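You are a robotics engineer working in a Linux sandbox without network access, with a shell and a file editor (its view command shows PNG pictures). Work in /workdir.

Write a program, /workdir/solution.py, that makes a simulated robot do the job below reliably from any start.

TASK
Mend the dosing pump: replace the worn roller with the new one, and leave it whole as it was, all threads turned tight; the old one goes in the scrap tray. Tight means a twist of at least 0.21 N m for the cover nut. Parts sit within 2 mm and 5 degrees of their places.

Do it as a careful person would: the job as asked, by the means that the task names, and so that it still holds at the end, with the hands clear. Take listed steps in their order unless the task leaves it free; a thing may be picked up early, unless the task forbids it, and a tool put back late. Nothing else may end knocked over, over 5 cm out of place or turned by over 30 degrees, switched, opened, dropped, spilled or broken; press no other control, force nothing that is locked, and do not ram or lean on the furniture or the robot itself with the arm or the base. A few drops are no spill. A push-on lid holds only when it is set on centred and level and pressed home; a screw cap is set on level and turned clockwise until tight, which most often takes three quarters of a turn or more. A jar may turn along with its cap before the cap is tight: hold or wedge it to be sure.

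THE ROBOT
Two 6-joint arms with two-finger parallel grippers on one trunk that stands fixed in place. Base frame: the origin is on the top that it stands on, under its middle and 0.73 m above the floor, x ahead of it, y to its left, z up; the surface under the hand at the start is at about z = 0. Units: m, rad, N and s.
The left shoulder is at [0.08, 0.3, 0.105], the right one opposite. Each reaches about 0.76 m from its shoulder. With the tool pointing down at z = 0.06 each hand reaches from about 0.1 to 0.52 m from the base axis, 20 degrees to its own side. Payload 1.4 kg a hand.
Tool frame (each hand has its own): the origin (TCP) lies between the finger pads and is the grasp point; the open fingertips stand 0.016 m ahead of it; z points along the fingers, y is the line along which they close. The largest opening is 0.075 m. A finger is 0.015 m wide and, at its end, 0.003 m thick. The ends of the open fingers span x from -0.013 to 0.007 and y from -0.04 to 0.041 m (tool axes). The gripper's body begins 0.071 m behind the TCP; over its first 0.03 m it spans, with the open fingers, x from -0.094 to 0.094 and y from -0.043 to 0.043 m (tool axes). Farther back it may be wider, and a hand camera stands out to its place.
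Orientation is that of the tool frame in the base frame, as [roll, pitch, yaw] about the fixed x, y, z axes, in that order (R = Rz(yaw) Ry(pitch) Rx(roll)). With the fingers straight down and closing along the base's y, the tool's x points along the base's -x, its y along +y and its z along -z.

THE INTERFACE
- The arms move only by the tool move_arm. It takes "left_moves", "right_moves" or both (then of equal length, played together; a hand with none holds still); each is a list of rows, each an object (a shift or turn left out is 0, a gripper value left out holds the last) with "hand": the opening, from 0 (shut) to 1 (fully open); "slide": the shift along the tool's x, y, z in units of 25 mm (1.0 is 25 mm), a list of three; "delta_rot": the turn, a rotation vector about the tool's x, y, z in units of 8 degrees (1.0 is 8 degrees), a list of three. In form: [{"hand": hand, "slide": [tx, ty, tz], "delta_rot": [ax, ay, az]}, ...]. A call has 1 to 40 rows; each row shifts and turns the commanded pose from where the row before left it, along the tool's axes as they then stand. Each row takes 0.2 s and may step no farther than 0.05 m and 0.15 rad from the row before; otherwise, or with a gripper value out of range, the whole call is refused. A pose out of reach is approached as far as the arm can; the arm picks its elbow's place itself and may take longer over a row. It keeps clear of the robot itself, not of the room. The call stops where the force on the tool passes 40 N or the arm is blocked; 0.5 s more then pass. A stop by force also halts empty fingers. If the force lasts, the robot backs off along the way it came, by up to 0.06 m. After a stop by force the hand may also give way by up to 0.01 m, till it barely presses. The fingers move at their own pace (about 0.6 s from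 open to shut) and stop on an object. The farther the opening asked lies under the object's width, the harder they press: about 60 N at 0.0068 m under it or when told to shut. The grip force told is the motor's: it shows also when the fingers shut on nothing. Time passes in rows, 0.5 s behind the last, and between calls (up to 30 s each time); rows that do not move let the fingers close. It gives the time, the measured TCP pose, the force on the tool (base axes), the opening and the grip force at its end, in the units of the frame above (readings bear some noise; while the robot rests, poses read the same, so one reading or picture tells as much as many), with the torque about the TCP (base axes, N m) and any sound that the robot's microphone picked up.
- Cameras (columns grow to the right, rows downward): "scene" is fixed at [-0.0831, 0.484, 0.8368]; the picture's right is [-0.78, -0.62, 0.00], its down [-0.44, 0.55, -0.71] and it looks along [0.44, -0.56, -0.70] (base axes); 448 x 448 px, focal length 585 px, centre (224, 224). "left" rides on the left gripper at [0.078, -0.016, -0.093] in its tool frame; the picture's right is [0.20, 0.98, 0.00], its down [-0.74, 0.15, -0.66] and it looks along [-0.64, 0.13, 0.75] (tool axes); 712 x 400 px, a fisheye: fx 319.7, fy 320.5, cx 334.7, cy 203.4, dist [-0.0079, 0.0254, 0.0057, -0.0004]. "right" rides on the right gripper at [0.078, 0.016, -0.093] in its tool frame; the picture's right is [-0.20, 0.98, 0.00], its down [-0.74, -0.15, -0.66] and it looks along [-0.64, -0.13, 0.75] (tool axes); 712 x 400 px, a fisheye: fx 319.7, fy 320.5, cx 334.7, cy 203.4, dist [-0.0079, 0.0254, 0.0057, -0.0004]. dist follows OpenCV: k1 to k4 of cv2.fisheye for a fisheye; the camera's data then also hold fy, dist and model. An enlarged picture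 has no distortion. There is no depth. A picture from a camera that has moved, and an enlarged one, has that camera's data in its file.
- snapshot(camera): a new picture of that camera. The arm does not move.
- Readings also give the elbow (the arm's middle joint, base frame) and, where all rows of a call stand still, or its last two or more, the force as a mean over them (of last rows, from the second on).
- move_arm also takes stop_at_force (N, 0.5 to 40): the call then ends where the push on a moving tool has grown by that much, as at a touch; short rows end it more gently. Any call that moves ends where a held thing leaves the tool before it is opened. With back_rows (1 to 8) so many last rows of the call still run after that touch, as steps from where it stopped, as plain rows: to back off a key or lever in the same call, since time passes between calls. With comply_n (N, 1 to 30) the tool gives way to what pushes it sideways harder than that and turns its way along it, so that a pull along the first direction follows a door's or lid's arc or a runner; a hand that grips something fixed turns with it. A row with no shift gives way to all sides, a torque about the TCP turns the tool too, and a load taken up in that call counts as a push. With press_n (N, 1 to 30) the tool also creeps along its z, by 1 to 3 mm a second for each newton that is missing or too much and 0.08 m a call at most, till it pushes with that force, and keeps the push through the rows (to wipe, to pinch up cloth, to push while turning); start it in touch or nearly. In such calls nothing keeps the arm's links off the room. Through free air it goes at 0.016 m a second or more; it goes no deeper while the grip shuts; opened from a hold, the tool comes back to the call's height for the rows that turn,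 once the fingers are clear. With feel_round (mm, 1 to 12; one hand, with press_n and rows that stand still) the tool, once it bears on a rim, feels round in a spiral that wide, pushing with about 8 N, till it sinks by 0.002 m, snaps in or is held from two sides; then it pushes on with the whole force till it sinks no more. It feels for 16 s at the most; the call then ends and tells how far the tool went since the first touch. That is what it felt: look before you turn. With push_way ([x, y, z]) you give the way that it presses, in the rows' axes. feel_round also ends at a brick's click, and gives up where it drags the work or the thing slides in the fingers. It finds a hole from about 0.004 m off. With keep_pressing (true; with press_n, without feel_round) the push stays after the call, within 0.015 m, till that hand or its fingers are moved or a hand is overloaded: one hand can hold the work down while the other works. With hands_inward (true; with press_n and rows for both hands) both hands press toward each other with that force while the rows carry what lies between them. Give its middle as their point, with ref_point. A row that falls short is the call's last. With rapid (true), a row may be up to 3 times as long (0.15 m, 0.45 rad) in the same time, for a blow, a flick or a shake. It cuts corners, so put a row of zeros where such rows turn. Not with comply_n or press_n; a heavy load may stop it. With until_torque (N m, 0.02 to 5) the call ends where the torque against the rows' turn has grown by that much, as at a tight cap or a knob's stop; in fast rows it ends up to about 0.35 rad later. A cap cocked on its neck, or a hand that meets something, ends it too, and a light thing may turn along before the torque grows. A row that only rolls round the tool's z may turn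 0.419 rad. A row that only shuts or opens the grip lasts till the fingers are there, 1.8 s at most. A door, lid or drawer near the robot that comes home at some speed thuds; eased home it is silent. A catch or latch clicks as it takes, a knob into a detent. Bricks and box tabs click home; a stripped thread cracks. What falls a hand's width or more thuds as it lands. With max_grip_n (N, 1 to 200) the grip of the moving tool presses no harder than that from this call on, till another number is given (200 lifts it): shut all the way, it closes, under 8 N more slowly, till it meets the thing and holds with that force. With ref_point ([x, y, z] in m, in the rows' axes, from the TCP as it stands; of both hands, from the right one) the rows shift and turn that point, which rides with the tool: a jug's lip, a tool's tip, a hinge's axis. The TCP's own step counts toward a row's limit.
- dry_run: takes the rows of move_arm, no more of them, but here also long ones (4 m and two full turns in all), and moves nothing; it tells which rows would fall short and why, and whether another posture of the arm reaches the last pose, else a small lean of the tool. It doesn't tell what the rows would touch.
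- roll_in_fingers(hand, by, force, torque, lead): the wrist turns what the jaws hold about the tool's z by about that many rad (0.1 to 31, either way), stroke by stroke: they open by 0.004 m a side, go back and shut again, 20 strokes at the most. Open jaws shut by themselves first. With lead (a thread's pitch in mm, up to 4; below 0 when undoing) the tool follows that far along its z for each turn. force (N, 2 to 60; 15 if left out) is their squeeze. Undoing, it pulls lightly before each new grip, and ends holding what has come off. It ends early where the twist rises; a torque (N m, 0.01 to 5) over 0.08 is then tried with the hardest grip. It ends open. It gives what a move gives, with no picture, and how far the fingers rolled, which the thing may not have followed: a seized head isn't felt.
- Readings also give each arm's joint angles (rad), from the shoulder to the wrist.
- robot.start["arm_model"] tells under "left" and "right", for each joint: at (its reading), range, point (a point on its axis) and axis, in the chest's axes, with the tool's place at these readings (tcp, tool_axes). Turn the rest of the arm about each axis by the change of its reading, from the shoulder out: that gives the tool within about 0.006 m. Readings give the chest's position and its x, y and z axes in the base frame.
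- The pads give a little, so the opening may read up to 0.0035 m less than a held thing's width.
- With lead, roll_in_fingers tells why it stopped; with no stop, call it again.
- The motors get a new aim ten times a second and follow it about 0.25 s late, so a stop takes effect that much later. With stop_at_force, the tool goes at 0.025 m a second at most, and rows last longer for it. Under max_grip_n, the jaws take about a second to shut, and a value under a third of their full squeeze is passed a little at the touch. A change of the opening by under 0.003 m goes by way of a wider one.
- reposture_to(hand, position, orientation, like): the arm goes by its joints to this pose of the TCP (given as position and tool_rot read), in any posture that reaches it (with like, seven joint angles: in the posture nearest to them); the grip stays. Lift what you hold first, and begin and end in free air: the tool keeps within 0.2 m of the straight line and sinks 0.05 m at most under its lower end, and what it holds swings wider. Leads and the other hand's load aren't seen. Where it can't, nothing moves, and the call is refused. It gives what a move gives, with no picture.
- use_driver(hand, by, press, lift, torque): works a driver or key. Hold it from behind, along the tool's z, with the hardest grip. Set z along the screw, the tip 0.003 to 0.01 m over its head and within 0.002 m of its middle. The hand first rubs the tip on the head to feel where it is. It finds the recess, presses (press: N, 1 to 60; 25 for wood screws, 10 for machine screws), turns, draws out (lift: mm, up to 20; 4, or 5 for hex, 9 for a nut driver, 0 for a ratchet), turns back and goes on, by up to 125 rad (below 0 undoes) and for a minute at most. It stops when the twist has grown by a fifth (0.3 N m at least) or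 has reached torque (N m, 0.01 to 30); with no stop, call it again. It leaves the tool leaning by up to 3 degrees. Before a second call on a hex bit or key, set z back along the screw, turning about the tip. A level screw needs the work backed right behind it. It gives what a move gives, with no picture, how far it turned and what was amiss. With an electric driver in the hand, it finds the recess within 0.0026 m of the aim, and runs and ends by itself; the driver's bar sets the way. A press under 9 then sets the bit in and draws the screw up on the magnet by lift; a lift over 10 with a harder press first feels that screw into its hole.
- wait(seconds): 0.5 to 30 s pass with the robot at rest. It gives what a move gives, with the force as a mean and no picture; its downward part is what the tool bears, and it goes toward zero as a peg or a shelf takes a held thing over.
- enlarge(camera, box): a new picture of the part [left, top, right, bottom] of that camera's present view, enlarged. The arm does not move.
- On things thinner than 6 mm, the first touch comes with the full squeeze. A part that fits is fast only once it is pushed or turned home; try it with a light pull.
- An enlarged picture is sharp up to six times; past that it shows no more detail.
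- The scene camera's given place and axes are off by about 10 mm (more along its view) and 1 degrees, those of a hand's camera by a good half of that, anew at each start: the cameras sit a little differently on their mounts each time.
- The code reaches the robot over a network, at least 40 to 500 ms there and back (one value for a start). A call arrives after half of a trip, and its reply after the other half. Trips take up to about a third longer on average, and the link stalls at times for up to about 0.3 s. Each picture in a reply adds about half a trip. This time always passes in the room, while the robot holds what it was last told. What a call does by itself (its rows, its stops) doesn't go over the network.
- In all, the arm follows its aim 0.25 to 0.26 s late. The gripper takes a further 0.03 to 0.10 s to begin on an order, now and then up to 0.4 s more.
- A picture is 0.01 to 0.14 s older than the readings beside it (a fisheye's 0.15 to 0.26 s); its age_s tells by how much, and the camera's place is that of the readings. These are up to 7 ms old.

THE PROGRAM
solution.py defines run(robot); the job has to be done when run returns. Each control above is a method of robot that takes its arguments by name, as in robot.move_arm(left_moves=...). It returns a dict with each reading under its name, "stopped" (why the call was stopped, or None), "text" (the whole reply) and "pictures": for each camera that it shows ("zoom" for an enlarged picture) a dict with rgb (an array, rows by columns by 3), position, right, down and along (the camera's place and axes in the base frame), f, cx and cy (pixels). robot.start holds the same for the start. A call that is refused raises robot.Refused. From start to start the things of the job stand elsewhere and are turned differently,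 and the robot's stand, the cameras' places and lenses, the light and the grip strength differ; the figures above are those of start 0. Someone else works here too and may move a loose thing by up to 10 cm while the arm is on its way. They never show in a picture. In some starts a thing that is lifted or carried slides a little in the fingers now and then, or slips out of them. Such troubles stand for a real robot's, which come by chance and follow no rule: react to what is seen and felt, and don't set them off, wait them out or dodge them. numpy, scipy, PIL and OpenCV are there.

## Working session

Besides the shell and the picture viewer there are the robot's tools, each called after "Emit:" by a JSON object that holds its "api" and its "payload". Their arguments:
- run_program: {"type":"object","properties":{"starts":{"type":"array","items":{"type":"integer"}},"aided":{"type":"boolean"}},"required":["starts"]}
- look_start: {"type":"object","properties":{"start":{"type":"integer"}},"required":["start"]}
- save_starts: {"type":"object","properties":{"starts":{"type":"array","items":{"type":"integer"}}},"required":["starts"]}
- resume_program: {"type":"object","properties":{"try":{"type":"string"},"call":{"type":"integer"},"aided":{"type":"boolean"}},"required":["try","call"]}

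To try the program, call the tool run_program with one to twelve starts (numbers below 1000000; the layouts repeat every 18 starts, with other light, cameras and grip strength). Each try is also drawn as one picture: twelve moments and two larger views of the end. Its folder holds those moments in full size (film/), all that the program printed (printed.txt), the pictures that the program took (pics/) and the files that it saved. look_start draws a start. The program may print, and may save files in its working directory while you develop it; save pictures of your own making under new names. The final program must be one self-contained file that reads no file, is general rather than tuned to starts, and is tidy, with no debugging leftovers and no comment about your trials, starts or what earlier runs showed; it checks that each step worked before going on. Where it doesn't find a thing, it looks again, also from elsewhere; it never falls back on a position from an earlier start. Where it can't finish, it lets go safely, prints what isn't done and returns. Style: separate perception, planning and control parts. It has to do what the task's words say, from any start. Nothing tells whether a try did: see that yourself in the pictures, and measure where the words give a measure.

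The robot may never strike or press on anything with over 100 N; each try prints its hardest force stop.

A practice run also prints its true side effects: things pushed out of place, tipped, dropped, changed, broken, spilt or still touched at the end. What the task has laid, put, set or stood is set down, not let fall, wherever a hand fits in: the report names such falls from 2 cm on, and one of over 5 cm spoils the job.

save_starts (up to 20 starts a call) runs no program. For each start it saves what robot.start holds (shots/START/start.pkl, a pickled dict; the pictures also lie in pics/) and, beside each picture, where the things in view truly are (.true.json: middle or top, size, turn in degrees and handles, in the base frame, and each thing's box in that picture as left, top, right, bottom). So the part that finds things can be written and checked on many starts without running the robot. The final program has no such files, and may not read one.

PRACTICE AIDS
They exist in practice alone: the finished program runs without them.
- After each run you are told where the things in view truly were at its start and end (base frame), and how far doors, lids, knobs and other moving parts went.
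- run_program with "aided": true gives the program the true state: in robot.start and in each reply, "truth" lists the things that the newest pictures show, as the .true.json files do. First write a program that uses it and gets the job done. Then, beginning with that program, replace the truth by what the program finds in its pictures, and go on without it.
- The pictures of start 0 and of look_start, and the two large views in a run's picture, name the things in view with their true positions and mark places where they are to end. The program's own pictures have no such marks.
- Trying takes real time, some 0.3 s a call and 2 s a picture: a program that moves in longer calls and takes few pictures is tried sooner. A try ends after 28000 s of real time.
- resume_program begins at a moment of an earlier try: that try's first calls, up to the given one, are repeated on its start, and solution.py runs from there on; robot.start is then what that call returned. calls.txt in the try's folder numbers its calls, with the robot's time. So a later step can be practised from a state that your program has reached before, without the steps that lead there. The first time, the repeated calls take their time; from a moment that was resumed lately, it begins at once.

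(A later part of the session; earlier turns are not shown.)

```bash
cd /workdir/dev; cat src/50_detect* src/60_plan*
```

```text
def bare_table(view, bodies):
    """The cells of the table that the view shows, and those that look bare: smooth, grey and lit like most."""
    shown = view.shows(TABLE.reshape(-1, 3), bodies).reshape(TABLE.shape[:2])
    pixels = view.project(TABLE)
    gaps = ndimage.map_coordinates(view.edge_gaps().min(0), [pixels[..., 1], pixels[..., 0]], order=0)
    colour = np.log(view.sample(pixels) + 6)
    grey = shown & (gaps > 2) & (np.ptp(colour, axis=2) < 0.3) & (colour.max(2) < np.log(250))
    near = grey & (view.depth(TABLE) < 0.45)
    if not near.any():
        return shown, near
    change = colour - np.median(colour[near], axis=0)
    return shown, grey & (np.ptp(change, axis=2) < 0.11) & (np.abs(change.mean(2) + 0.25) < 0.58)


def standout(view, kind, feet):
    """How clearly the kind's coloured ring shows, if the thing stands at each of these places."""
    middle = feet + Z * kind.patch[0]
    inner, outer = (np.sort([view.tone(middle + spoke, kind.tint) for spoke in circle(share * kind.patch[1], 12)], axis=0)
                    for share in (0.72, 1.45))
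    # Much else is white, so a white ring has to show its dark bore as well.
    return inner[2] - (np.maximum(outer[4], view.tone(middle, WHITE)) if kind.tint == WHITE else outer[4])


def patches(view, kind, floor, bodies=()):
    """The places on this floor at which the kind's colours show; the clearest first."""
    feet = TABLE + Z * floor
    response = ndimage.uniform_filter(standout(view, kind, feet), round(kind.patch[1] / GRID_STEP / 4))
    peaks = (response == ndimage.maximum_filter(response, round(2 * kind.patch[1] / GRID_STEP))) & (response > kind.contrast)
    found = feet[peaks][np.argsort(-response[peaks])]
    return found[view.shows(found + Z * kind.patch[0], bodies)]


def sum_under(values, mask):
    return cv2.filter2D(values, -1, 1.0 * mask, borderType=cv2.BORDER_CONSTANT)


def red_tray(view, bodies):
    """The pose at which the tray's floor and rim best match what is red in the view, or None."""
    layers = []
    for height in (0.002, TRAY_RIM - 0.002):
        points = TABLE + Z * height
        shown = view.shows(points.reshape(-1, 3), bodies).reshape(TABLE.shape[:2])
        red = ndimage.binary_closing(shown & (view.tone(points, RED) > TRAY.contrast), np.ones((3, 3)), iterations=4)
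        layers.append((2.0 * red - 1) * shown)
    evidence, cells = np.min(layers, axis=0), np.stack(np.mgrid[-44:45, -44:45], -1) * GRID_STEP
    best, pose = 0.48, None
    for yaw in np.radians(np.arange(0, 180, 4)):
        beyond = (np.abs(cells @ rot(Z * yaw)[:2, :2]) - TRAY_HALF).max(2)
        inside, round_it = beyond < 0, (beyond > 0.005) & (beyond < 0.02)
        match = (sum_under(evidence, inside) - sum_under(np.maximum(evidence, 0), round_it)) / inside.sum()
        if match.max() > best:
            best, pose = match.max(), level(TABLE.reshape(-1, 3)[match.argmax()], yaw)
    return pose


def best_fit(fits, least=0.55):
    """The best of the fits, if it is good enough."""
    return max((fit for fit in fits if fit and fit.score >= least), key=lambda fit: fit.score, default=None)


def levelled(pose):
    return level(pose[:3, 3], yaw_of(pose))


class Eyes:
    """Turns the hand camera's pictures into beliefs about the bench and the arm."""

    def __init__(self, arm, bench):
        self.arm, self.bench, self.calibration = arm, bench, arm.calibration

    def look(self, point=None, radius=0.1):
        view = self.arm.picture(point, radius)
        self.place_load(view)
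        return view

    def tool_in(self, view):
        return view.pose @ inv(self.calibration.mount)

    def place_load(self, view):
        if self.bench.load:
            self.bench.load.pose = self.tool_in(view) @ self.bench.hold

    def see_fingers(self):
        """Learns how the camera sits on the hand."""
        calibration = self.calibration
        view = self.look(apply(self.arm.tool, [0, 0, -0.005]), 0.055)
        view.riders, fingers = [], Body(finger_solids(self.arm.gap), self.arm.tool)
        matrix = np.kron(np.eye(2), fingers.pose[:3, :3]) @ carry_over(calibration.mount[:3, 3], np.zeros(3))
        spread = matrix @ calibration.spread[calibration.MOUNT, calibration.MOUNT] @ matrix.T
        fit = best_fit([align(view, fingers, spread, solid=False)], 0.7)
        if fit:
            calibration.learn_fingers(view, fit)
        return bool(fit)

    def find_pump(self, view):
        """Looks for the closed pump under a red nut. The housing tells it from a drawing."""
        bench = self.bench
        head = HEAD + [Body(round_solids(kind), frame(Z * kind.seat)) for kind in (DISC, COVER, NUT)]
        for top in patches(view, NUT, NUT.seat)[:4] + Z * NUT.height:
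            ray, foot = unit(top - view.eye), top * [1, 1, 0]
            spread = spread_of(0.004, (2.5, 2.5, 0))
            spread[:3, :3] += np.outer(ray, ray) * 0.018 ** 2
            shift = carry_over(top, foot)
            rough = best_fit([align(view, Body(head, frame(foot)), shift @ spread @ shift.T)], 0.45)
            if rough is None:
                continue
            shift = carry_over(apply(rough.pose, 0.08 * Z), rough.pose[:3, 3])
            spread = shift @ spread_of(0.002, (1.5, 1.5, 6)) @ shift.T
            fit = best_fit(align(view, Body(HOUSING + head, rough.pose @ level((0, 0, 0), yaw)), spread)
                           for yaw in np.radians(np.arange(-75, 91, 15)))
            if fit and fit.count > 150:
                bench.pump = level(fit.pose[:3, 3] * [1, 1, 0], yaw_of(fit.pose))
                for thing in (bench.disc, bench.cover, bench.nut):
                    bench.seat(thing)
                self.calibration.learn_fixed(view, fit, bench.pump)
                return True
        return False

    def see_pump(self, view, without=None):
        """Corrects the arm's calibration, and the view's pose, by the pump."""
        bench = self.bench
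        spread = self.calibration.view_spread(view.joints, bench.pump[:3, 3])
        fit = best_fit([align(view, bench.pump_body(without), spread, bench.loose_bodies())], 0.5)
        if fit is None or fit.count < 60:
            return False
        self.calibration.learn_fixed(view, fit, bench.pump)
        self.place_load(view)
        return True

    def see_rotor(self, view):
        """Finds how the rotor stands, by the ends of its pins in the disc."""
        bench = self.bench
        rotor = PINS + [Body(DISC.solids, frame(Z * DISC.seat))]
        spread = spread_of(0.0005, (0.2, 0.2, 6))
        fit = best_fit(align(view, Body(rotor, bench.pump @ level((0, 0, 0), yaw)), spread, [Body(HEAD, bench.pump)])
                       for yaw in np.radians(np.arange(0, 120, 15)))
        if fit:
            bench.rotor = yaw_of(inv(bench.pump) @ fit.pose)
            bench.seat(bench.disc, yaw=bench.rotor)
        return bool(fit)

    def see_rollers(self, view):
        """Tells the brown, worn roller from the two sound ones."""
        bench = self.bench
        places = [rot(Z * bench.rotor)[:2, :2] @ at for at in PIN_PLACES]
        tones = []
        for at in places:
            top = apply(bench.pump, Ring(0.006, 0, at).rim(0.006, ROLLER.seat + ROLLER.height)[0])
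            top = top[view.shows(top, [Body(HEAD, bench.pump), Body(PINS, bench.pump @ level((0, 0, 0), bench.rotor))])]
            if len(top) < 4:
                return False
            tones.append(np.median(view.tone(top, BROWN)))
        *sound, worn = np.argsort(tones)
        if tones[worn] - tones[sound[-1]] < WORN_ROLLER.contrast:
            return False
        bench.sound_rollers = [Body(ROLLER.solids, frame((*places[k], ROLLER.seat))) for k in sound]
        bench.seat(bench.worn, places[worn], bench.rotor)
        bench.roller.seat = bench.worn.seat
        return True

    def fit_thing(self, view, thing, pose, shift, turn, lift=0.0005):
        spread = self.calibration.view_spread(view.joints, pose[:3, 3]) + spread_of((shift, shift, lift), (0.3, 0.3, turn))
        fit = align(view, Body(thing.kind.solids, pose), spread, self.bench.bodies(thing))
        return fit if fit and fit.count >= 20 else None

    def see_ground(self, view):
        shown, bare = bare_table(view, self.bench.bodies())
        self.bench.ground.shown += shown
        self.bench.ground.looked_bare += bare

    def fit_loose(self, view, thing, pose, shift, turn, plain=1.0):
        """Fits a thing on the table near a pose. Its colours have to bear out a score below `plain`."""
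        fit = self.fit_thing(view, thing, pose, shift, turn * bool(thing.kind.period))
        if fit and (fit.score > plain or standout(view, thing.kind, fit.pose[None, :3, 3])[0] > thing.kind.contrast):
            return fit
        return None

    def find(self, view, thing):
        """Looks in this view for a thing that stands free on the bare table."""
        kind, bodies = thing.kind, self.bench.bodies(thing)
        if kind is TRAY:
            thing.pose = red_tray(view, bodies)
            return thing.pose is not None
        shown, bare = bare_table(view, bodies)
        surround = np.vstack([circle(kind.radius + gap, 24) for gap in (0.006, 0.012, 0.02)])
        feet, candidates = [], patches(view, kind, 0.0, bodies)
        for foot in candidates:
            around = foot + surround
            around = around[on_table(shown, around) & ~Body(kind.solids, frame(foot)).hides(around, view.eye)]
            if (on_table(bare, around).sum() > 0.4 * len(around) + 3
                    and (np.linalg.norm(candidates - foot, axis=1) < 0.03).sum() < 3
                    and Body(bodies).distance(foot[None] + 0.002 * Z)[0] > kind.radius - 0.004
                    and all(np.linalg.norm(foot - place) > 0.012 for place in thing.missed_at)):
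                feet.append(foot)
        fit = best_fit(self.fit_loose(view, thing, level(foot, yaw), 0.3 * kind.patch[1], 7)
                       for foot in feet[:4] for yaw in kind.yaws)
        if fit:
            thing.pose, thing.seated = levelled(fit.pose), False
        return bool(fit)

    def find_on_post(self, view, thing):
        """Looks in this view for a part that has dropped back over its post."""
        kind = thing.kind
        if thing.seat is None or np.linalg.norm((thing.last_place - thing.seat[:3, 3])[:2]) > 0.03:
            return False
        fit = best_fit((self.fit_thing(view, thing, raised(thing.seat, height - kind.seat) @ level((0, 0, 0), yaw),
                                       0.0005, 7 * bool(kind.period), 0.004)
                        for height in (kind.seat, *kind.ledges[1:]) for yaw in kind.yaws), 0.65)
        if fit:
            thing.pose, thing.seated = level(np.r_[thing.seat[:2, 3], fit.pose[2, 3]], yaw_of(fit.pose)), True
        return bool(fit)

    def see_again(self, thing):
        """Measures a thing from close by, unless it is hidden; forgets it if it has gone."""
        bench = self.bench
        if thing.seated:
            return self.see_seated(thing)
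        view = self.look(apply(thing.pose, Z * thing.kind.patch[0]), 0.045 + thing.kind.patch[1])
        if len(outline(view, thing.body, bench.bodies(thing))[0]) < 35:
            return True
        fit = best_fit([self.fit_loose(view, thing, thing.pose, 0.003, 4, 0.7)])
        if fit:
            thing.pose = levelled(fit.pose)
        else:
            thing.missed_at.append(thing.pose[:3, 3])
            thing.forget()
        return bool(fit)

    def see_seated(self, thing):
        """Measures how high a part sits on its post; forgets it if it is not there."""
        view = self.look(apply(self.bench.pump, 0.075 * Z), 0.075)
        if not self.see_pump(view, thing):
            return False
        fit = best_fit([self.fit_thing(view, thing, thing.pose, 0.0005, 1.5 * bool(thing.kind.period), 0.003)], 0.45)
        if fit:
            thing.pose = raised(thing.pose, max(fit.pose[2, 3], thing.kind.seat) - thing.pose[2, 3])
        else:
            thing.forget()
        return bool(fit)

    def see_load(self, view):
        """Measures how the fingers hold their load: they centre it, but it can slide and swing between them."""
        bench, tool = self.bench, self.tool_in(view)
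        load = bench.load
        shift = carry_over(apply(tool, PAD), load.pose[:3, 3])
        spread = shift @ spread_of((0.003, 0.0004, 0.003), (0.8, 4, 0.8), tool[:3, :3]) @ shift.T
        spread += spread_of(0, (0, 0, 4 * bool(load.kind.period)), load.pose[:3, :3])
        fit = best_fit([align(view, load.body, spread, bench.bodies(load))], 0.45)
        if fit:
            load.pose, bench.hold = fit.pose, inv(tool) @ fit.pose
        return bool(fit)


# ======================================================================================
# Planning
# ======================================================================================

POST_CLEARANCE = 0.007


class Setback(Exception):
    """A step did not go as planned. The beliefs are up to date, so it can be tried again."""


def hand_axes(heading, pitch):
    """The fingers point down and, by the pitch, along the heading; the camera is behind them."""
    return rot(Z * heading) @ rot(-Y * pitch) @ np.diag([-1.0, 1, -1])


def grasp_pose(kind, foot, heading, pitch):
    """The tool's pose for gripping a thing that stands at `foot`."""
    axes = hand_axes(heading, pitch)
    tips = (np.array([(FINGER_NEAR, 0, FINGER_TIP), (FINGER_FAR, 0, FINGER_TIP)]) - PAD) @ axes[2]
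    return frame(foot + Z * (kind.grip - tips.min()) - axes @ PAD, axes)


def placing_pose(hold, foot, heading):
    """The tool's pose that makes its load stand upright at `foot`."""
    up = hold[:3, 2]
    side = unit(Y - up * up[1])
    axes = rot(Z * heading) @ np.array([np.cross(side, up), side, up])
    return frame(foot - axes @ hold[:3, 3], axes)


def surface_points(kind):
    return np.vstack([solid.rim(solid.radius, height)[0] for solid in round_solids(kind)
                      for height in np.linspace(solid.bottom, solid.top, 4)])


class Planner:
    """Chooses poses and routes that the arm reaches and that keep the hand and its load off the things."""

    MARGIN = 0.012

    def __init__(self, arm, bench):
        self.arm, self.bench, self.calibration = arm, bench, arm.calibration

    @property
    def shoulder(self):
        return apply(self.calibration.base, self.arm.chain.points[0]) * [1, 1, 0]

    def azimuth(self, point):
        away = point - self.shoulder
        return np.arctan2(away[1], away[0])

    def joints(self, tool):
        seed, azimuth = self.arm.chain.home.copy(), self.azimuth(tool[:3, 3])
        seed[[0, 5]] = azimuth, wrap(azimuth - yaw_of(tool))
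        return self.calibration.joints_for(tool, seed, 0.02)

    def cloud(self, opening):
        """Points on the hand and its load, in the tool's frame."""
        load = self.bench.load
        return np.vstack([hand_points(opening)] + ([apply(self.bench.hold, surface_points(load.kind))] if load else []))

    @staticmethod
    def room(tools, cloud, bodies):
        """For each pose of the tool, the least distance from the cloud to the bodies."""
        points = np.array([apply(tool, cloud) for tool in tools])
        low, distance = points[..., 2] < 0.16, np.ones(points.shape[:2])
        if bodies:
            distance[low] = Body(bodies).distance(points[low])
        return distance.min(1)

    def climb(self, tool, height, cloud):
        """Joint angles that lift the cloud's lowest point to a height, leaning the hand outward only where need be."""
        across, lowest = rot(Z * self.azimuth(tool[:3, 3])) @ -Y, apply(tool, cloud)[:, 2].min()
        leaning = [frame(tool[:3, 3], rot(across * lean) @ tool[:3, :3]) for lean in np.radians(np.arange(0, 31, 5))]
        stops = []
        for floor in np.arange(height, lowest + 0.002, -0.02)[::-1]:
            while (q := self.joints(raised(leaning[0], floor - apply(leaning[0], cloud)[:, 2].min()))) is None:
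                leaning.pop(0)
                if not leaning:
                    return None
            stops.append(q)
        return stops

    def between(self, stops):
        """Joint angles, one for each row, from stop to stop."""
        path = []
        for here, there in zip(stops, stops[1:]):
            length = np.linalg.norm(self.arm.chain.tool(there)[:3, 3] - self.arm.chain.tool(here)[:3, 3])
            count = int(max(length / 0.025, np.abs(there - here).max() / 0.11)) + 1
            path += [*np.linspace(here, there, count + 1)[1:]]
        return path

    def route(self, goal, opening):
        """The lowest way to the goal that keeps clear of the things, or None."""
        start, end = self.arm.tool, self.joints(goal)
        if end is None:
            return None
        cloud, bodies = self.cloud(max(opening, self.arm.gap)), self.bench.bodies(self.bench.load)
        ends = self.room([start, goal], cloud, bodies)
        for height in [0.0] * bool(apart(start, goal) < 0.03) + [0.07, 0.105, 0.14, 0.165]:
            up, down = self.climb(start, height, cloud), self.climb(goal, height, cloud)
            if up is None or down is None:
                continue
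            # The arm trails its command, so it waits at the corners.
            path = self.between([self.arm.q, *up, *up[-1:] * 2, *down[-1:] * 2, *down[::-1], end])
            tools = [self.calibration.tool(q) for q in path]
            gone = np.array([[apart(tool, pose) for pose in (start, goal)] for tool in tools])
            need = np.minimum((np.minimum(ends, 0.005) - 0.003 + 0.3 * gone).min(1), self.MARGIN)
            if (self.room(tools, cloud, bodies) >= need).all():
                return path
        return None

    def choose(self, options, gaps, hover=0.0, target=None):
        """The cheapest of the (cost, pose) options, counting a tight fit as a cost, and the way to above it.

        The way ends `hover` above the pose, or higher if the fingers have little room there.
        """
        options = [(cost, pose) for cost, pose in options if self.joints(pose) is not None]
        if not options:
            raise Setback("the place is out of reach")
        cloud, bodies = np.vstack([hand_points(gap) for gap in gaps]), self.bench.bodies(target)
        rooms = np.array([self.room([raised(pose, hover * k) for k in (0, 0.4, 1)], cloud, bodies).min()
                          for _, pose in options])
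        headroom = self.bench.ground.headroom(np.array([apply(pose, cloud[cloud[:, 2] < -0.05]) for _, pose in options]))
        costs = [cost for cost, _ in options] + 1000 * np.maximum(0.008 - rooms, 0) + 200 * np.maximum(0.02 - headroom.min(1), 0)
        for k in np.argsort(costs):
            pose = options[k][1]
            if rooms[k] < 0.001 or apply(pose, cloud)[:, 2].min() < 0.001:
                continue
            stops = [raised(pose, hover + extra) for extra in np.arange(0, 0.04, 0.005)]
            path = self.route(stops[np.argmax(self.room(stops, cloud, bodies) > 0.007)], max(gaps))
            if path and self.arm.reaches(path + [self.joints(raised(pose, -0.005 * bool(hover)))]):
                return pose, path
        raise Setback("there is no clear way for the hand")

    def headings(self, point, anchor, step):
        """Headings for the hand at a point that lie a whole number of steps from the anchor, with their costs."""
        azimuth = self.azimuth(point)
        turns = wrap(anchor - azimuth + np.arange(0, 2 * np.pi - 1e-6, step or np.pi / 12))
        return [(4 * abs(turn), azimuth + turn) for turn in turns if abs(turn) < 2.0]

    def grasp(self, thing, pitches):
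        """A pose for gripping a thing, and the way to above it."""
        kind, foot = thing.kind, thing.pose[:3, 3]
        top = max(kind.post if thing.seated else 0.0, foot[2] + kind.height)
        hover = max(top + 0.008 - foot[2] - kind.grip, 0.0 if thing.seated else 0.03)
        # In line with a pin, the fingers stand between the disc's pins, or on either side of the shaft.
        options = [(cost + 2 * rank, grasp_pose(kind, foot, heading, np.radians(pitch)))
                   for rank, pitch in enumerate(pitches)
                   for cost, heading in self.headings(foot, yaw_of(thing.pose), kind.period / 2)]
        if thing.seated:
            options = [(cost, pose) for cost, pose in options
                       if self.joints(raised(pose, kind.post + POST_CLEARANCE - foot[2])) is not None]
        return self.choose(options, kind.gaps, hover, thing)

    def stroke(self):
        """The pitch and the headings, in the order that undoes it, for the longest stroke round the nut."""
        seat = self.bench.nut.seat[:3, 3]
        for half, pitch in product(np.radians([100, 80, 60, 40]), np.radians([0, 5, 10, 15])):
            headings = self.azimuth(seat) + np.linspace(-half, half, int(half / 0.06))
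            poses = [grasp_pose(NUT, seat + 0.011 * Z, heading, pitch) for heading in headings]
            if all(self.joints(pose) is not None for pose in [*poses, raised(poses[0], 0.01), raised(poses[-1], 0.01)]):
                return pitch, headings
        raise Setback("the nut is out of reach")

    def placing(self, places, hover):
        """A pose that stands the load at one of the (cost, pose) places, and the way to above it."""
        kind, hold = self.bench.load.kind, self.bench.hold
        turn = yaw_of(placing_pose(hold, np.zeros(3), 0.0) @ hold) if kind.period else 0.0
        options = [(cost + extra, placing_pose(hold, place[:3, 3], heading)) for cost, place in places
                   for extra, heading in self.headings(place[:3, 3], yaw_of(place) - turn, kind.period)]
        return self.choose(options, kind.gaps, hover, self.bench.load)

    def parking_places(self):
        """Clear places for the load on the table, handy for the arm and away from the other things."""
        kind, points = self.bench.load.kind, TABLE[::5, ::5].reshape(-1, 3)
        reach = np.linalg.norm(points - self.shoulder, axis=1)
        bodies = Body(self.bench.bodies(self.bench.load))
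        gap = np.min([bodies.distance(points + Z * height) for height in (0.002, 0.015)], axis=0) - kind.radius
        clear = on_table(self.bench.ground.clearance(), points) - kind.radius
        costs = (20 * np.linalg.norm(points - self.bench.pump[:3, 3], axis=1) + 150 * np.maximum(0.06 - gap, 0)
                 + 150 * np.maximum(0.04 - clear, 0) + 150 * np.maximum(np.abs(reach - 0.3) - 0.05, 0))
        costs[(gap < 0.015) | (clear < 0.008)] = np.inf
        places, turn = [], yaw_of(self.arm.tool @ self.bench.hold) - yaw_of(self.arm.tool)
        for k in np.argsort(costs):
            if len(places) == 5 or costs[k] == np.inf:
                break
            if all(np.linalg.norm(points[k] - other[:3, 3]) > 0.035 for _, other in places):
                places.append((costs[k], level(points[k], self.azimuth(points[k]) + turn)))
        return places

    def tray_places(self):
        """Places on the tray's floor, the middle first."""
        return [(0.8 * (abs(x) + abs(y)), self.bench.tray.pose @ frame((0.015 * x, 0.025 * y, TRAY_FLOOR)))
                for x in (-1, 0, 1) for y in (-1, 0, 1)]

    def pump_views(self):
        """Poses that show the pump from different sides."""
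        middle = self.bench.pump[:3, 3]
        for turn, pitch, back, height in ((0, 20, 0.1, 0.18), (-55, 20, 0.08, 0.17), (35, 18, 0.08, 0.17), (0, 15, 0.04, 0.16)):
            heading = self.azimuth(middle) + np.radians(turn)
            yield frame(middle + Z * height - back * rot(Z * heading) @ X, hand_axes(heading, np.radians(pitch)))

    def resting(self):
        """The way to a pose high over the table, on the arm's own side."""
        options = [(abs(azimuth), frame(self.shoulder + rot(Z * azimuth) @ (0.24, 0, 0.17), hand_axes(azimuth, 0.3)))
                   for azimuth in np.radians([0, -15, 15])]
        return self.choose(options, [self.arm.gap])[1]

    def overlook(self, points, interest):
        """The way to a pose high over the table that shows the most of the points of interest from near by."""
        options, bodies = [], self.bench.bodies(self.bench.load)
        for reach, azimuth, spin in product((0.2, 0.27, 0.34), np.radians([-10, 15, 40, 65]), np.radians([-70, 0, 70])):
            pose = frame(self.shoulder + rot(Z * azimuth) @ (reach, 0, 0.185),
                         hand_axes(azimuth, np.radians(18)) @ rot(-Z * spin))
            camera = self.arm.camera_at(pose)
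            nearness = np.minimum(0.25 / np.linalg.norm(points - camera.eye, axis=1), 1) ** 2
            options.append((-100 * (interest * nearness)[camera.shows(points, bodies)].sum() / interest.sum(), pose))
        return self.choose(options, [max(self.arm.opening, self.arm.gap)], target=self.bench.load)[1]
```

```bash
cd /workdir/dev; cat devtools.py trace.py full.py sub.py rec.py build.py; ls; ls ../runs | tail -20
```

```text
# ---------------------------------------------------------------- development only
import pickle, sys, os
np.set_printoptions(precision=4, suppress=True, linewidth=200)
def load_calls(path):
    out = []
    with open(path, 'rb') as f:
        while True:
            try: name, kw, r = pickle.load(f)
            except EOFError: return out
            out.append((name, kw, r))
def decoded(r):
    r = dict(r)
    r['pictures'] = {c: {**p, 'rgb': cv2.imdecode(p['rgb'], cv2.IMREAD_UNCHANGED)} for c, p in r.get('pictures', {}).items()}
    return r
class Recorder:
    """records calls; with replay=(run dir, n) the first n calls come from that run's record"""
    def __init__(s, robot, replay=None):
        s.robot, s.Refused, s.calls = robot, robot.Refused if robot else RuntimeError, []
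        s.old = load_calls('/workdir/runs/%s/calls.pkl' % replay[0])[:replay[1] + 1] if replay else []
        s.start = decoded(s.old[0][2]) if s.old else robot.start
        s.file = open('calls.pkl', 'wb'); s.keep('start', {}, s.start); s.last = s.start
    def keep(s, name, kw, r):
        r = dict(r)
        r['pictures'] = {c: {**p, 'rgb': cv2.imencode('.png', np.asarray(p['rgb']))[1]} for c, p in r.get('pictures', {}).items()}
        pickle.dump((name, kw, r), s.file); s.file.flush()
    def __getattr__(s, name):
        def call(**kw):
            n = len(s.calls) + 1
            if n < len(s.old):
                assert s.old[n][0] == name, ('replay differs', n, s.old[n][0], name)
                r = decoded(s.old[n][2])
            elif s.robot is None: raise SystemExit('end of record')
            else: r = getattr(s.robot, name)(**kw)
            s.keep(name, kw, r); s.calls.append(name); s.last = r; return r
        return call
LOG = None
def log(*a):
    global LOG
    if LOG is None: LOG = open('log.txt', 'w')
    print(*a, file=LOG, flush=True)
def mm(v): return (np.asarray(v) * 1e3).round(1)
def dg(v): return np.degrees(v).round(1)
COUNT = [0]
def overlay(view, bodies, tag, others=(), solid=True):
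    im = np.ascontiguousarray(view.rgb).copy()
    for b, col in zip(bodies, [(0, 255, 0), (255, 0, 255), (0, 255, 255), (255, 255, 0)] * 3):
        for p in outline(view, b, others, solid)[1]: cv2.circle(im, (int(p[0] * 16), int(p[1] * 16)), 16, col, -1, cv2.LINE_AA, 4)
    COUNT[0] += 1; os.makedirs('ov', exist_ok=True)
    cv2.imwrite(f'ov/{COUNT[0]:03d}_{tag}.jpg', im[..., ::-1], [cv2.IMWRITE_JPEG_QUALITY, 88])
def truth(r, name): return [t for t in r.get('truth', []) if t['name'] == name]
def tr(r, name): return [(mm(t['centre']), t.get('yaw'), t.get('tilt')) for t in truth(r, name)]
import functools, time
DEPTH = [0]
JOB = [None]
def true_of(kind):
    """newest true pose of a kind (base frame), from whatever replies have shown it"""
    return TRUE.get(kind.name)
TRUE = {}
def note_truth(r):
    for t in r.get('truth', []):
        n = {'pump cover': 'cover', 'roller': 'new roller'}.get(t['name'], t['name'])
        if n == 'new roller' and t.get('tilt', 0) == 0 and abs(t['centre'][2] - .061) < .0005 and 'pump' in TRUE and t['centre'][0] > TRUE['pump'][0]: continue
        if 'centre' in t: TRUE[n] = t
        if n == 'cover nut' and 'pump' not in TRUE: TRUE['pump'] = np.array(t['centre']) * [1, 1, 0]
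def in_pump(pose, kind):
    b = JOB[0].bench
    return apply(inv(b.pump) @ pose, Z * kind.height / 2)
def versus(thing, pose=None):
    pose = thing.pose if pose is None else pose
    t = true_of(thing.kind)
    if pose is None: return 'unknown' + (' true %s tilt %s' % (mm(t['centre'] - TRUE['pump']), t.get('tilt')) if t and 'pump' in TRUE else '')
    s = 'at %s yaw %s tilt %s' % (mm(in_pump(pose, thing.kind)), dg(yaw_of(inv(JOB[0].bench.pump) @ pose)), dg(tilt_of(pose)))
    if t and 'pump' in TRUE: s += ' | err %s true yaw %s tilt %s' % (mm(in_pump(pose, thing.kind) - (t['centre'] - TRUE['pump'])), t.get('yaw'), t.get('tilt'))
    return s
def say(*a):
    r = JOB[0].arm.robot
    log('%4d' % len(r.calls), ' ' * DEPTH[0] + ' '.join(str(x) for x in a))
def traced(cls, name, after=None, enter=False):
    f = getattr(cls, name)
    @functools.wraps(f)
    def g(self, *a, **k):
        tag = name + ''.join(' ' + x.kind.name for x in a if isinstance(x, Thing))
        if enter: say('>', tag); DEPTH[0] += 1
        try: r = f(self, *a, **k)
        except Setback as e:
            if enter: say('!', e)
            raise
        finally:
            if enter: DEPTH[0] -= 1
        if after: say(tag, after(self, r, *a, **k))
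        return r
    setattr(cls, name, g)
LASTFIT = [None, None]
def install(job):
    JOB[0] = job; b = job.bench; arm = job.arm; g = globals()
    read0 = Arm.read
    def read(self, reply):
        read0(self, reply); note_truth(reply); self.force = reply['right_wrist_force']
        x = [l for l in reply['text'].split('\n') if not l.startswith(('left_', 'right_', 't:', 'chest', 'right joints', 'truth'))]
        if x or self.stopped: say('   reply:', self.stopped, x)
    Arm.read = read; note_truth(arm.robot.start)
    pic0 = Arm.picture
    def picture(self, *a, **k):
        v = pic0(self, *a, **k); note_truth(self.robot.last); LASTFIT[0] = v; LASTFIT[1] = []; v.call = len(self.robot.calls); return v
    Arm.picture = picture
    align0 = g['align']
    def align(view, body, spread, others=(), solid=True):
        f = align0(view, body, spread, others, solid); LASTFIT[1].append((f, body, others)); return f
    g['align'] = align
    def fitinfo(tag, draw=True):
        F = [x for x in LASTFIT[1] if x[0]]; v = LASTFIT[0]; LASTFIT[1] = []
        if not F: COUNT[0] = v.call - 1; draw and overlay(v, [], tag); return 'no fit'
        f, body, others = max(F, key=lambda x: x[0].score); d = difference(f.pose, body.pose)
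        if draw: COUNT[0] = v.call - 1; overlay(v, [body.moved(f.pose)], tag, others)
        return 'score %.2f n %d moved %s %s' % (f.score, f.count, mm(d[:3]), dg(d[3:]))
    def state(): return 'F %s T %s gap %s' % (arm.force, arm.torque, mm(arm.gap))
    for n in ('reach_for', 'lift', 'set_down', 'thread_on', 'fit', 'unscrew', 'search', 'go_over', 'release', 'screw', 'rise'):
        if hasattr(Hand, n): traced(Hand, n, enter=True)
    traced(Eyes, 'see_fingers', lambda s, r: '%s %s' % (r, fitinfo('fingers', False)))
    traced(Eyes, 'find_pump', lambda s, r, v: '%s %s' % (r, fitinfo('findpump')))
    traced(Eyes, 'see_pump', lambda s, r, *a: '%s %s' % (r, fitinfo('pump', not r)))
    traced(Eyes, 'see_rotor', lambda s, r, *a: '%s %s %s' % (r and dg(b.rotor), fitinfo('rotor'), versus(b.disc)))
    traced(Eyes, 'see_rollers', lambda s, r, *a: '%s %s %s' % (r, fitinfo('rollers'), r and versus(b.worn)))
    traced(Eyes, 'find', lambda s, r, v, t: '%s %s' % (fitinfo('find', r), versus(t)))
    traced(Eyes, 'see_again', lambda s, r, t: '%s %s %s' % (r, '' if t.seated else fitinfo('again'), versus(t)))
    traced(Eyes, 'see_seated', lambda s, r, t: '%s %s' % (r and mm(t.lift), fitinfo('seated')))
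    traced(Eyes, 'find_on_post', lambda s, r, v, t: '%s %s %s' % (r, fitinfo('post', r), versus(t)))
    traced(Arm, 'steady_torque', lambda s, r: r)
    traced(Eyes, 'see_load', lambda s, r, *a: '%s %s %s' % (r, fitinfo('load'), versus(b.load)))
    traced(Hand, 'press', lambda s, r, pose, depth: 'z %s depth %s -> %s off %s %s %s' % (mm(pose[2, 3]), mm(depth), mm(r), mm((s.load_pose - pose)[:2, 3]), state(), versus(b.load, s.load_pose)))
    traced(Hand, 'settle', lambda s, r, pose, point=PAD, within=0: 'miss %s %s head %s' % (mm(apply(arm.tool, point) - apply(pose, point)), dg(difference(arm.tool, pose)[3:]), dg(yaw_of(pose))))
    traced(Hand, 'shut', lambda s, r, t, *a: '%s pitch %s' % (state(), dg(np.pi - tilt_of(arm.tool))))
    traced(Hand, 'swing', lambda s, r, pitch, hs, bias=0, **k: 'bias %s miss %s head %s %s %s' % (mm(bias), mm(apply(arm.tool, PAD) - apply(grasp_pose(NUT, b.nut.pose[:3, 3], hs[-1], pitch), PAD)), dg(yaw_of(arm.tool)), dg(wrap(yaw_of(arm.tool) - hs[-1])), state()))
REPLAY = None
def run(robot):
    robot = Recorder(robot, REPLAY); job = Repair(robot); install(job)
    attempt = Repair.attempt; n = [0]
    def logged(self, step):
        say('STEP', n[0], round(time.process_time())); n[0] += 1
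        return attempt(self, step)
    Repair.attempt = logged
    import builtins
    globals()['print'] = lambda *a, **k: builtins.print(*a, **k) if k else (say('PRINT', *a), builtins.print(len(robot.calls), *a))
    job.carry_out()
def sub(path, old, new):
    path='/workdir/dev/src/'+path
    s=open(path).read(); assert s.count(old)==1,(path,old,s.count(old)); open(path,'w').write(s.replace(old,new))
def between(path, a, b, new):
    path='/workdir/dev/src/'+path
    s=open(path).read(); assert s.count(a)==1,(path,a,s.count(a)); i=s.index(a); j=s.index(b,i+1) if b else len(s)
    open(path,'w').write(s[:i]+new+s[j:])
import pickle, cv2, numpy as np, sys
def load_calls(run):
    out = []
    with open('/workdir/runs/%s/calls.pkl' % run, 'rb') as f:
        while True:
            try: out.append(pickle.load(f))
            except EOFError: return out
def extra(r): return [l for l in r['text'].split('\n') if not l.startswith(('left_', 'right_', 't:', 'chest', 'right joints'))]
if __name__ == '__main__':
    C = load_calls(sys.argv[1])
    for i in range(int(sys.argv[2]), min(len(C), int(sys.argv[3]) + 1)):
        n, kw, r = C[i]
        print(i, n, {k: (len(v) if k.endswith('moves') else v) for k, v in kw.items()}, r.get('t'), r.get('right_position'), r.get('right_tool_rot'), 'F', r.get('right_wrist_force'), r.get('right_wrist_torque'), r.get('right_finger_gap'), extra(r) if n != 'enlarge' else '')
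import sys,glob
parts=sorted(glob.glob('/workdir/dev/src/*.py'))
extra=sys.argv[1:]
src=''.join(open(p).read() for p in parts)
for e in extra: src+='\n'+open(e).read()
open('/workdir/solution.py','w').write(src)
compile(src,'s','exec')
004_start4.png
004_start9.png
a.png
ba1.pkl
ba1.py
ba2.pkl
ba2.py
ba3.py
build.py
devtools.py
edge0.py
exp1.py
exp2.py
exp3.py
exp4.py
exp5.py
exp6.py
exp7.py
exp7_tail.py
exp8_tail.py
exp9_tail.py
fing.py
fing2.py
fing3.py
fr.py
full.py
kerr.py
kerr2.py
kin.py
lib.py
lib0.py
mont.py
old
ov.py
ov0.png
ov1.png
pic.py
rec.py
replay.py
src
sub.py
t1.py
t10.py
t11.py
t2.py
t3.py
t4.py
t5.py
t6.py
t7.py
t8.py
t9.py
trace.py
012_start13
012_start15
012_start17
012_start3
012_start4
012_start5
012_start6
012_start7
012_start8
013_start5
014_start5
015_start5
016_start1
016_start5
017_start5
018_start5
019_start1
019_start10
019_start12
019_start2
```

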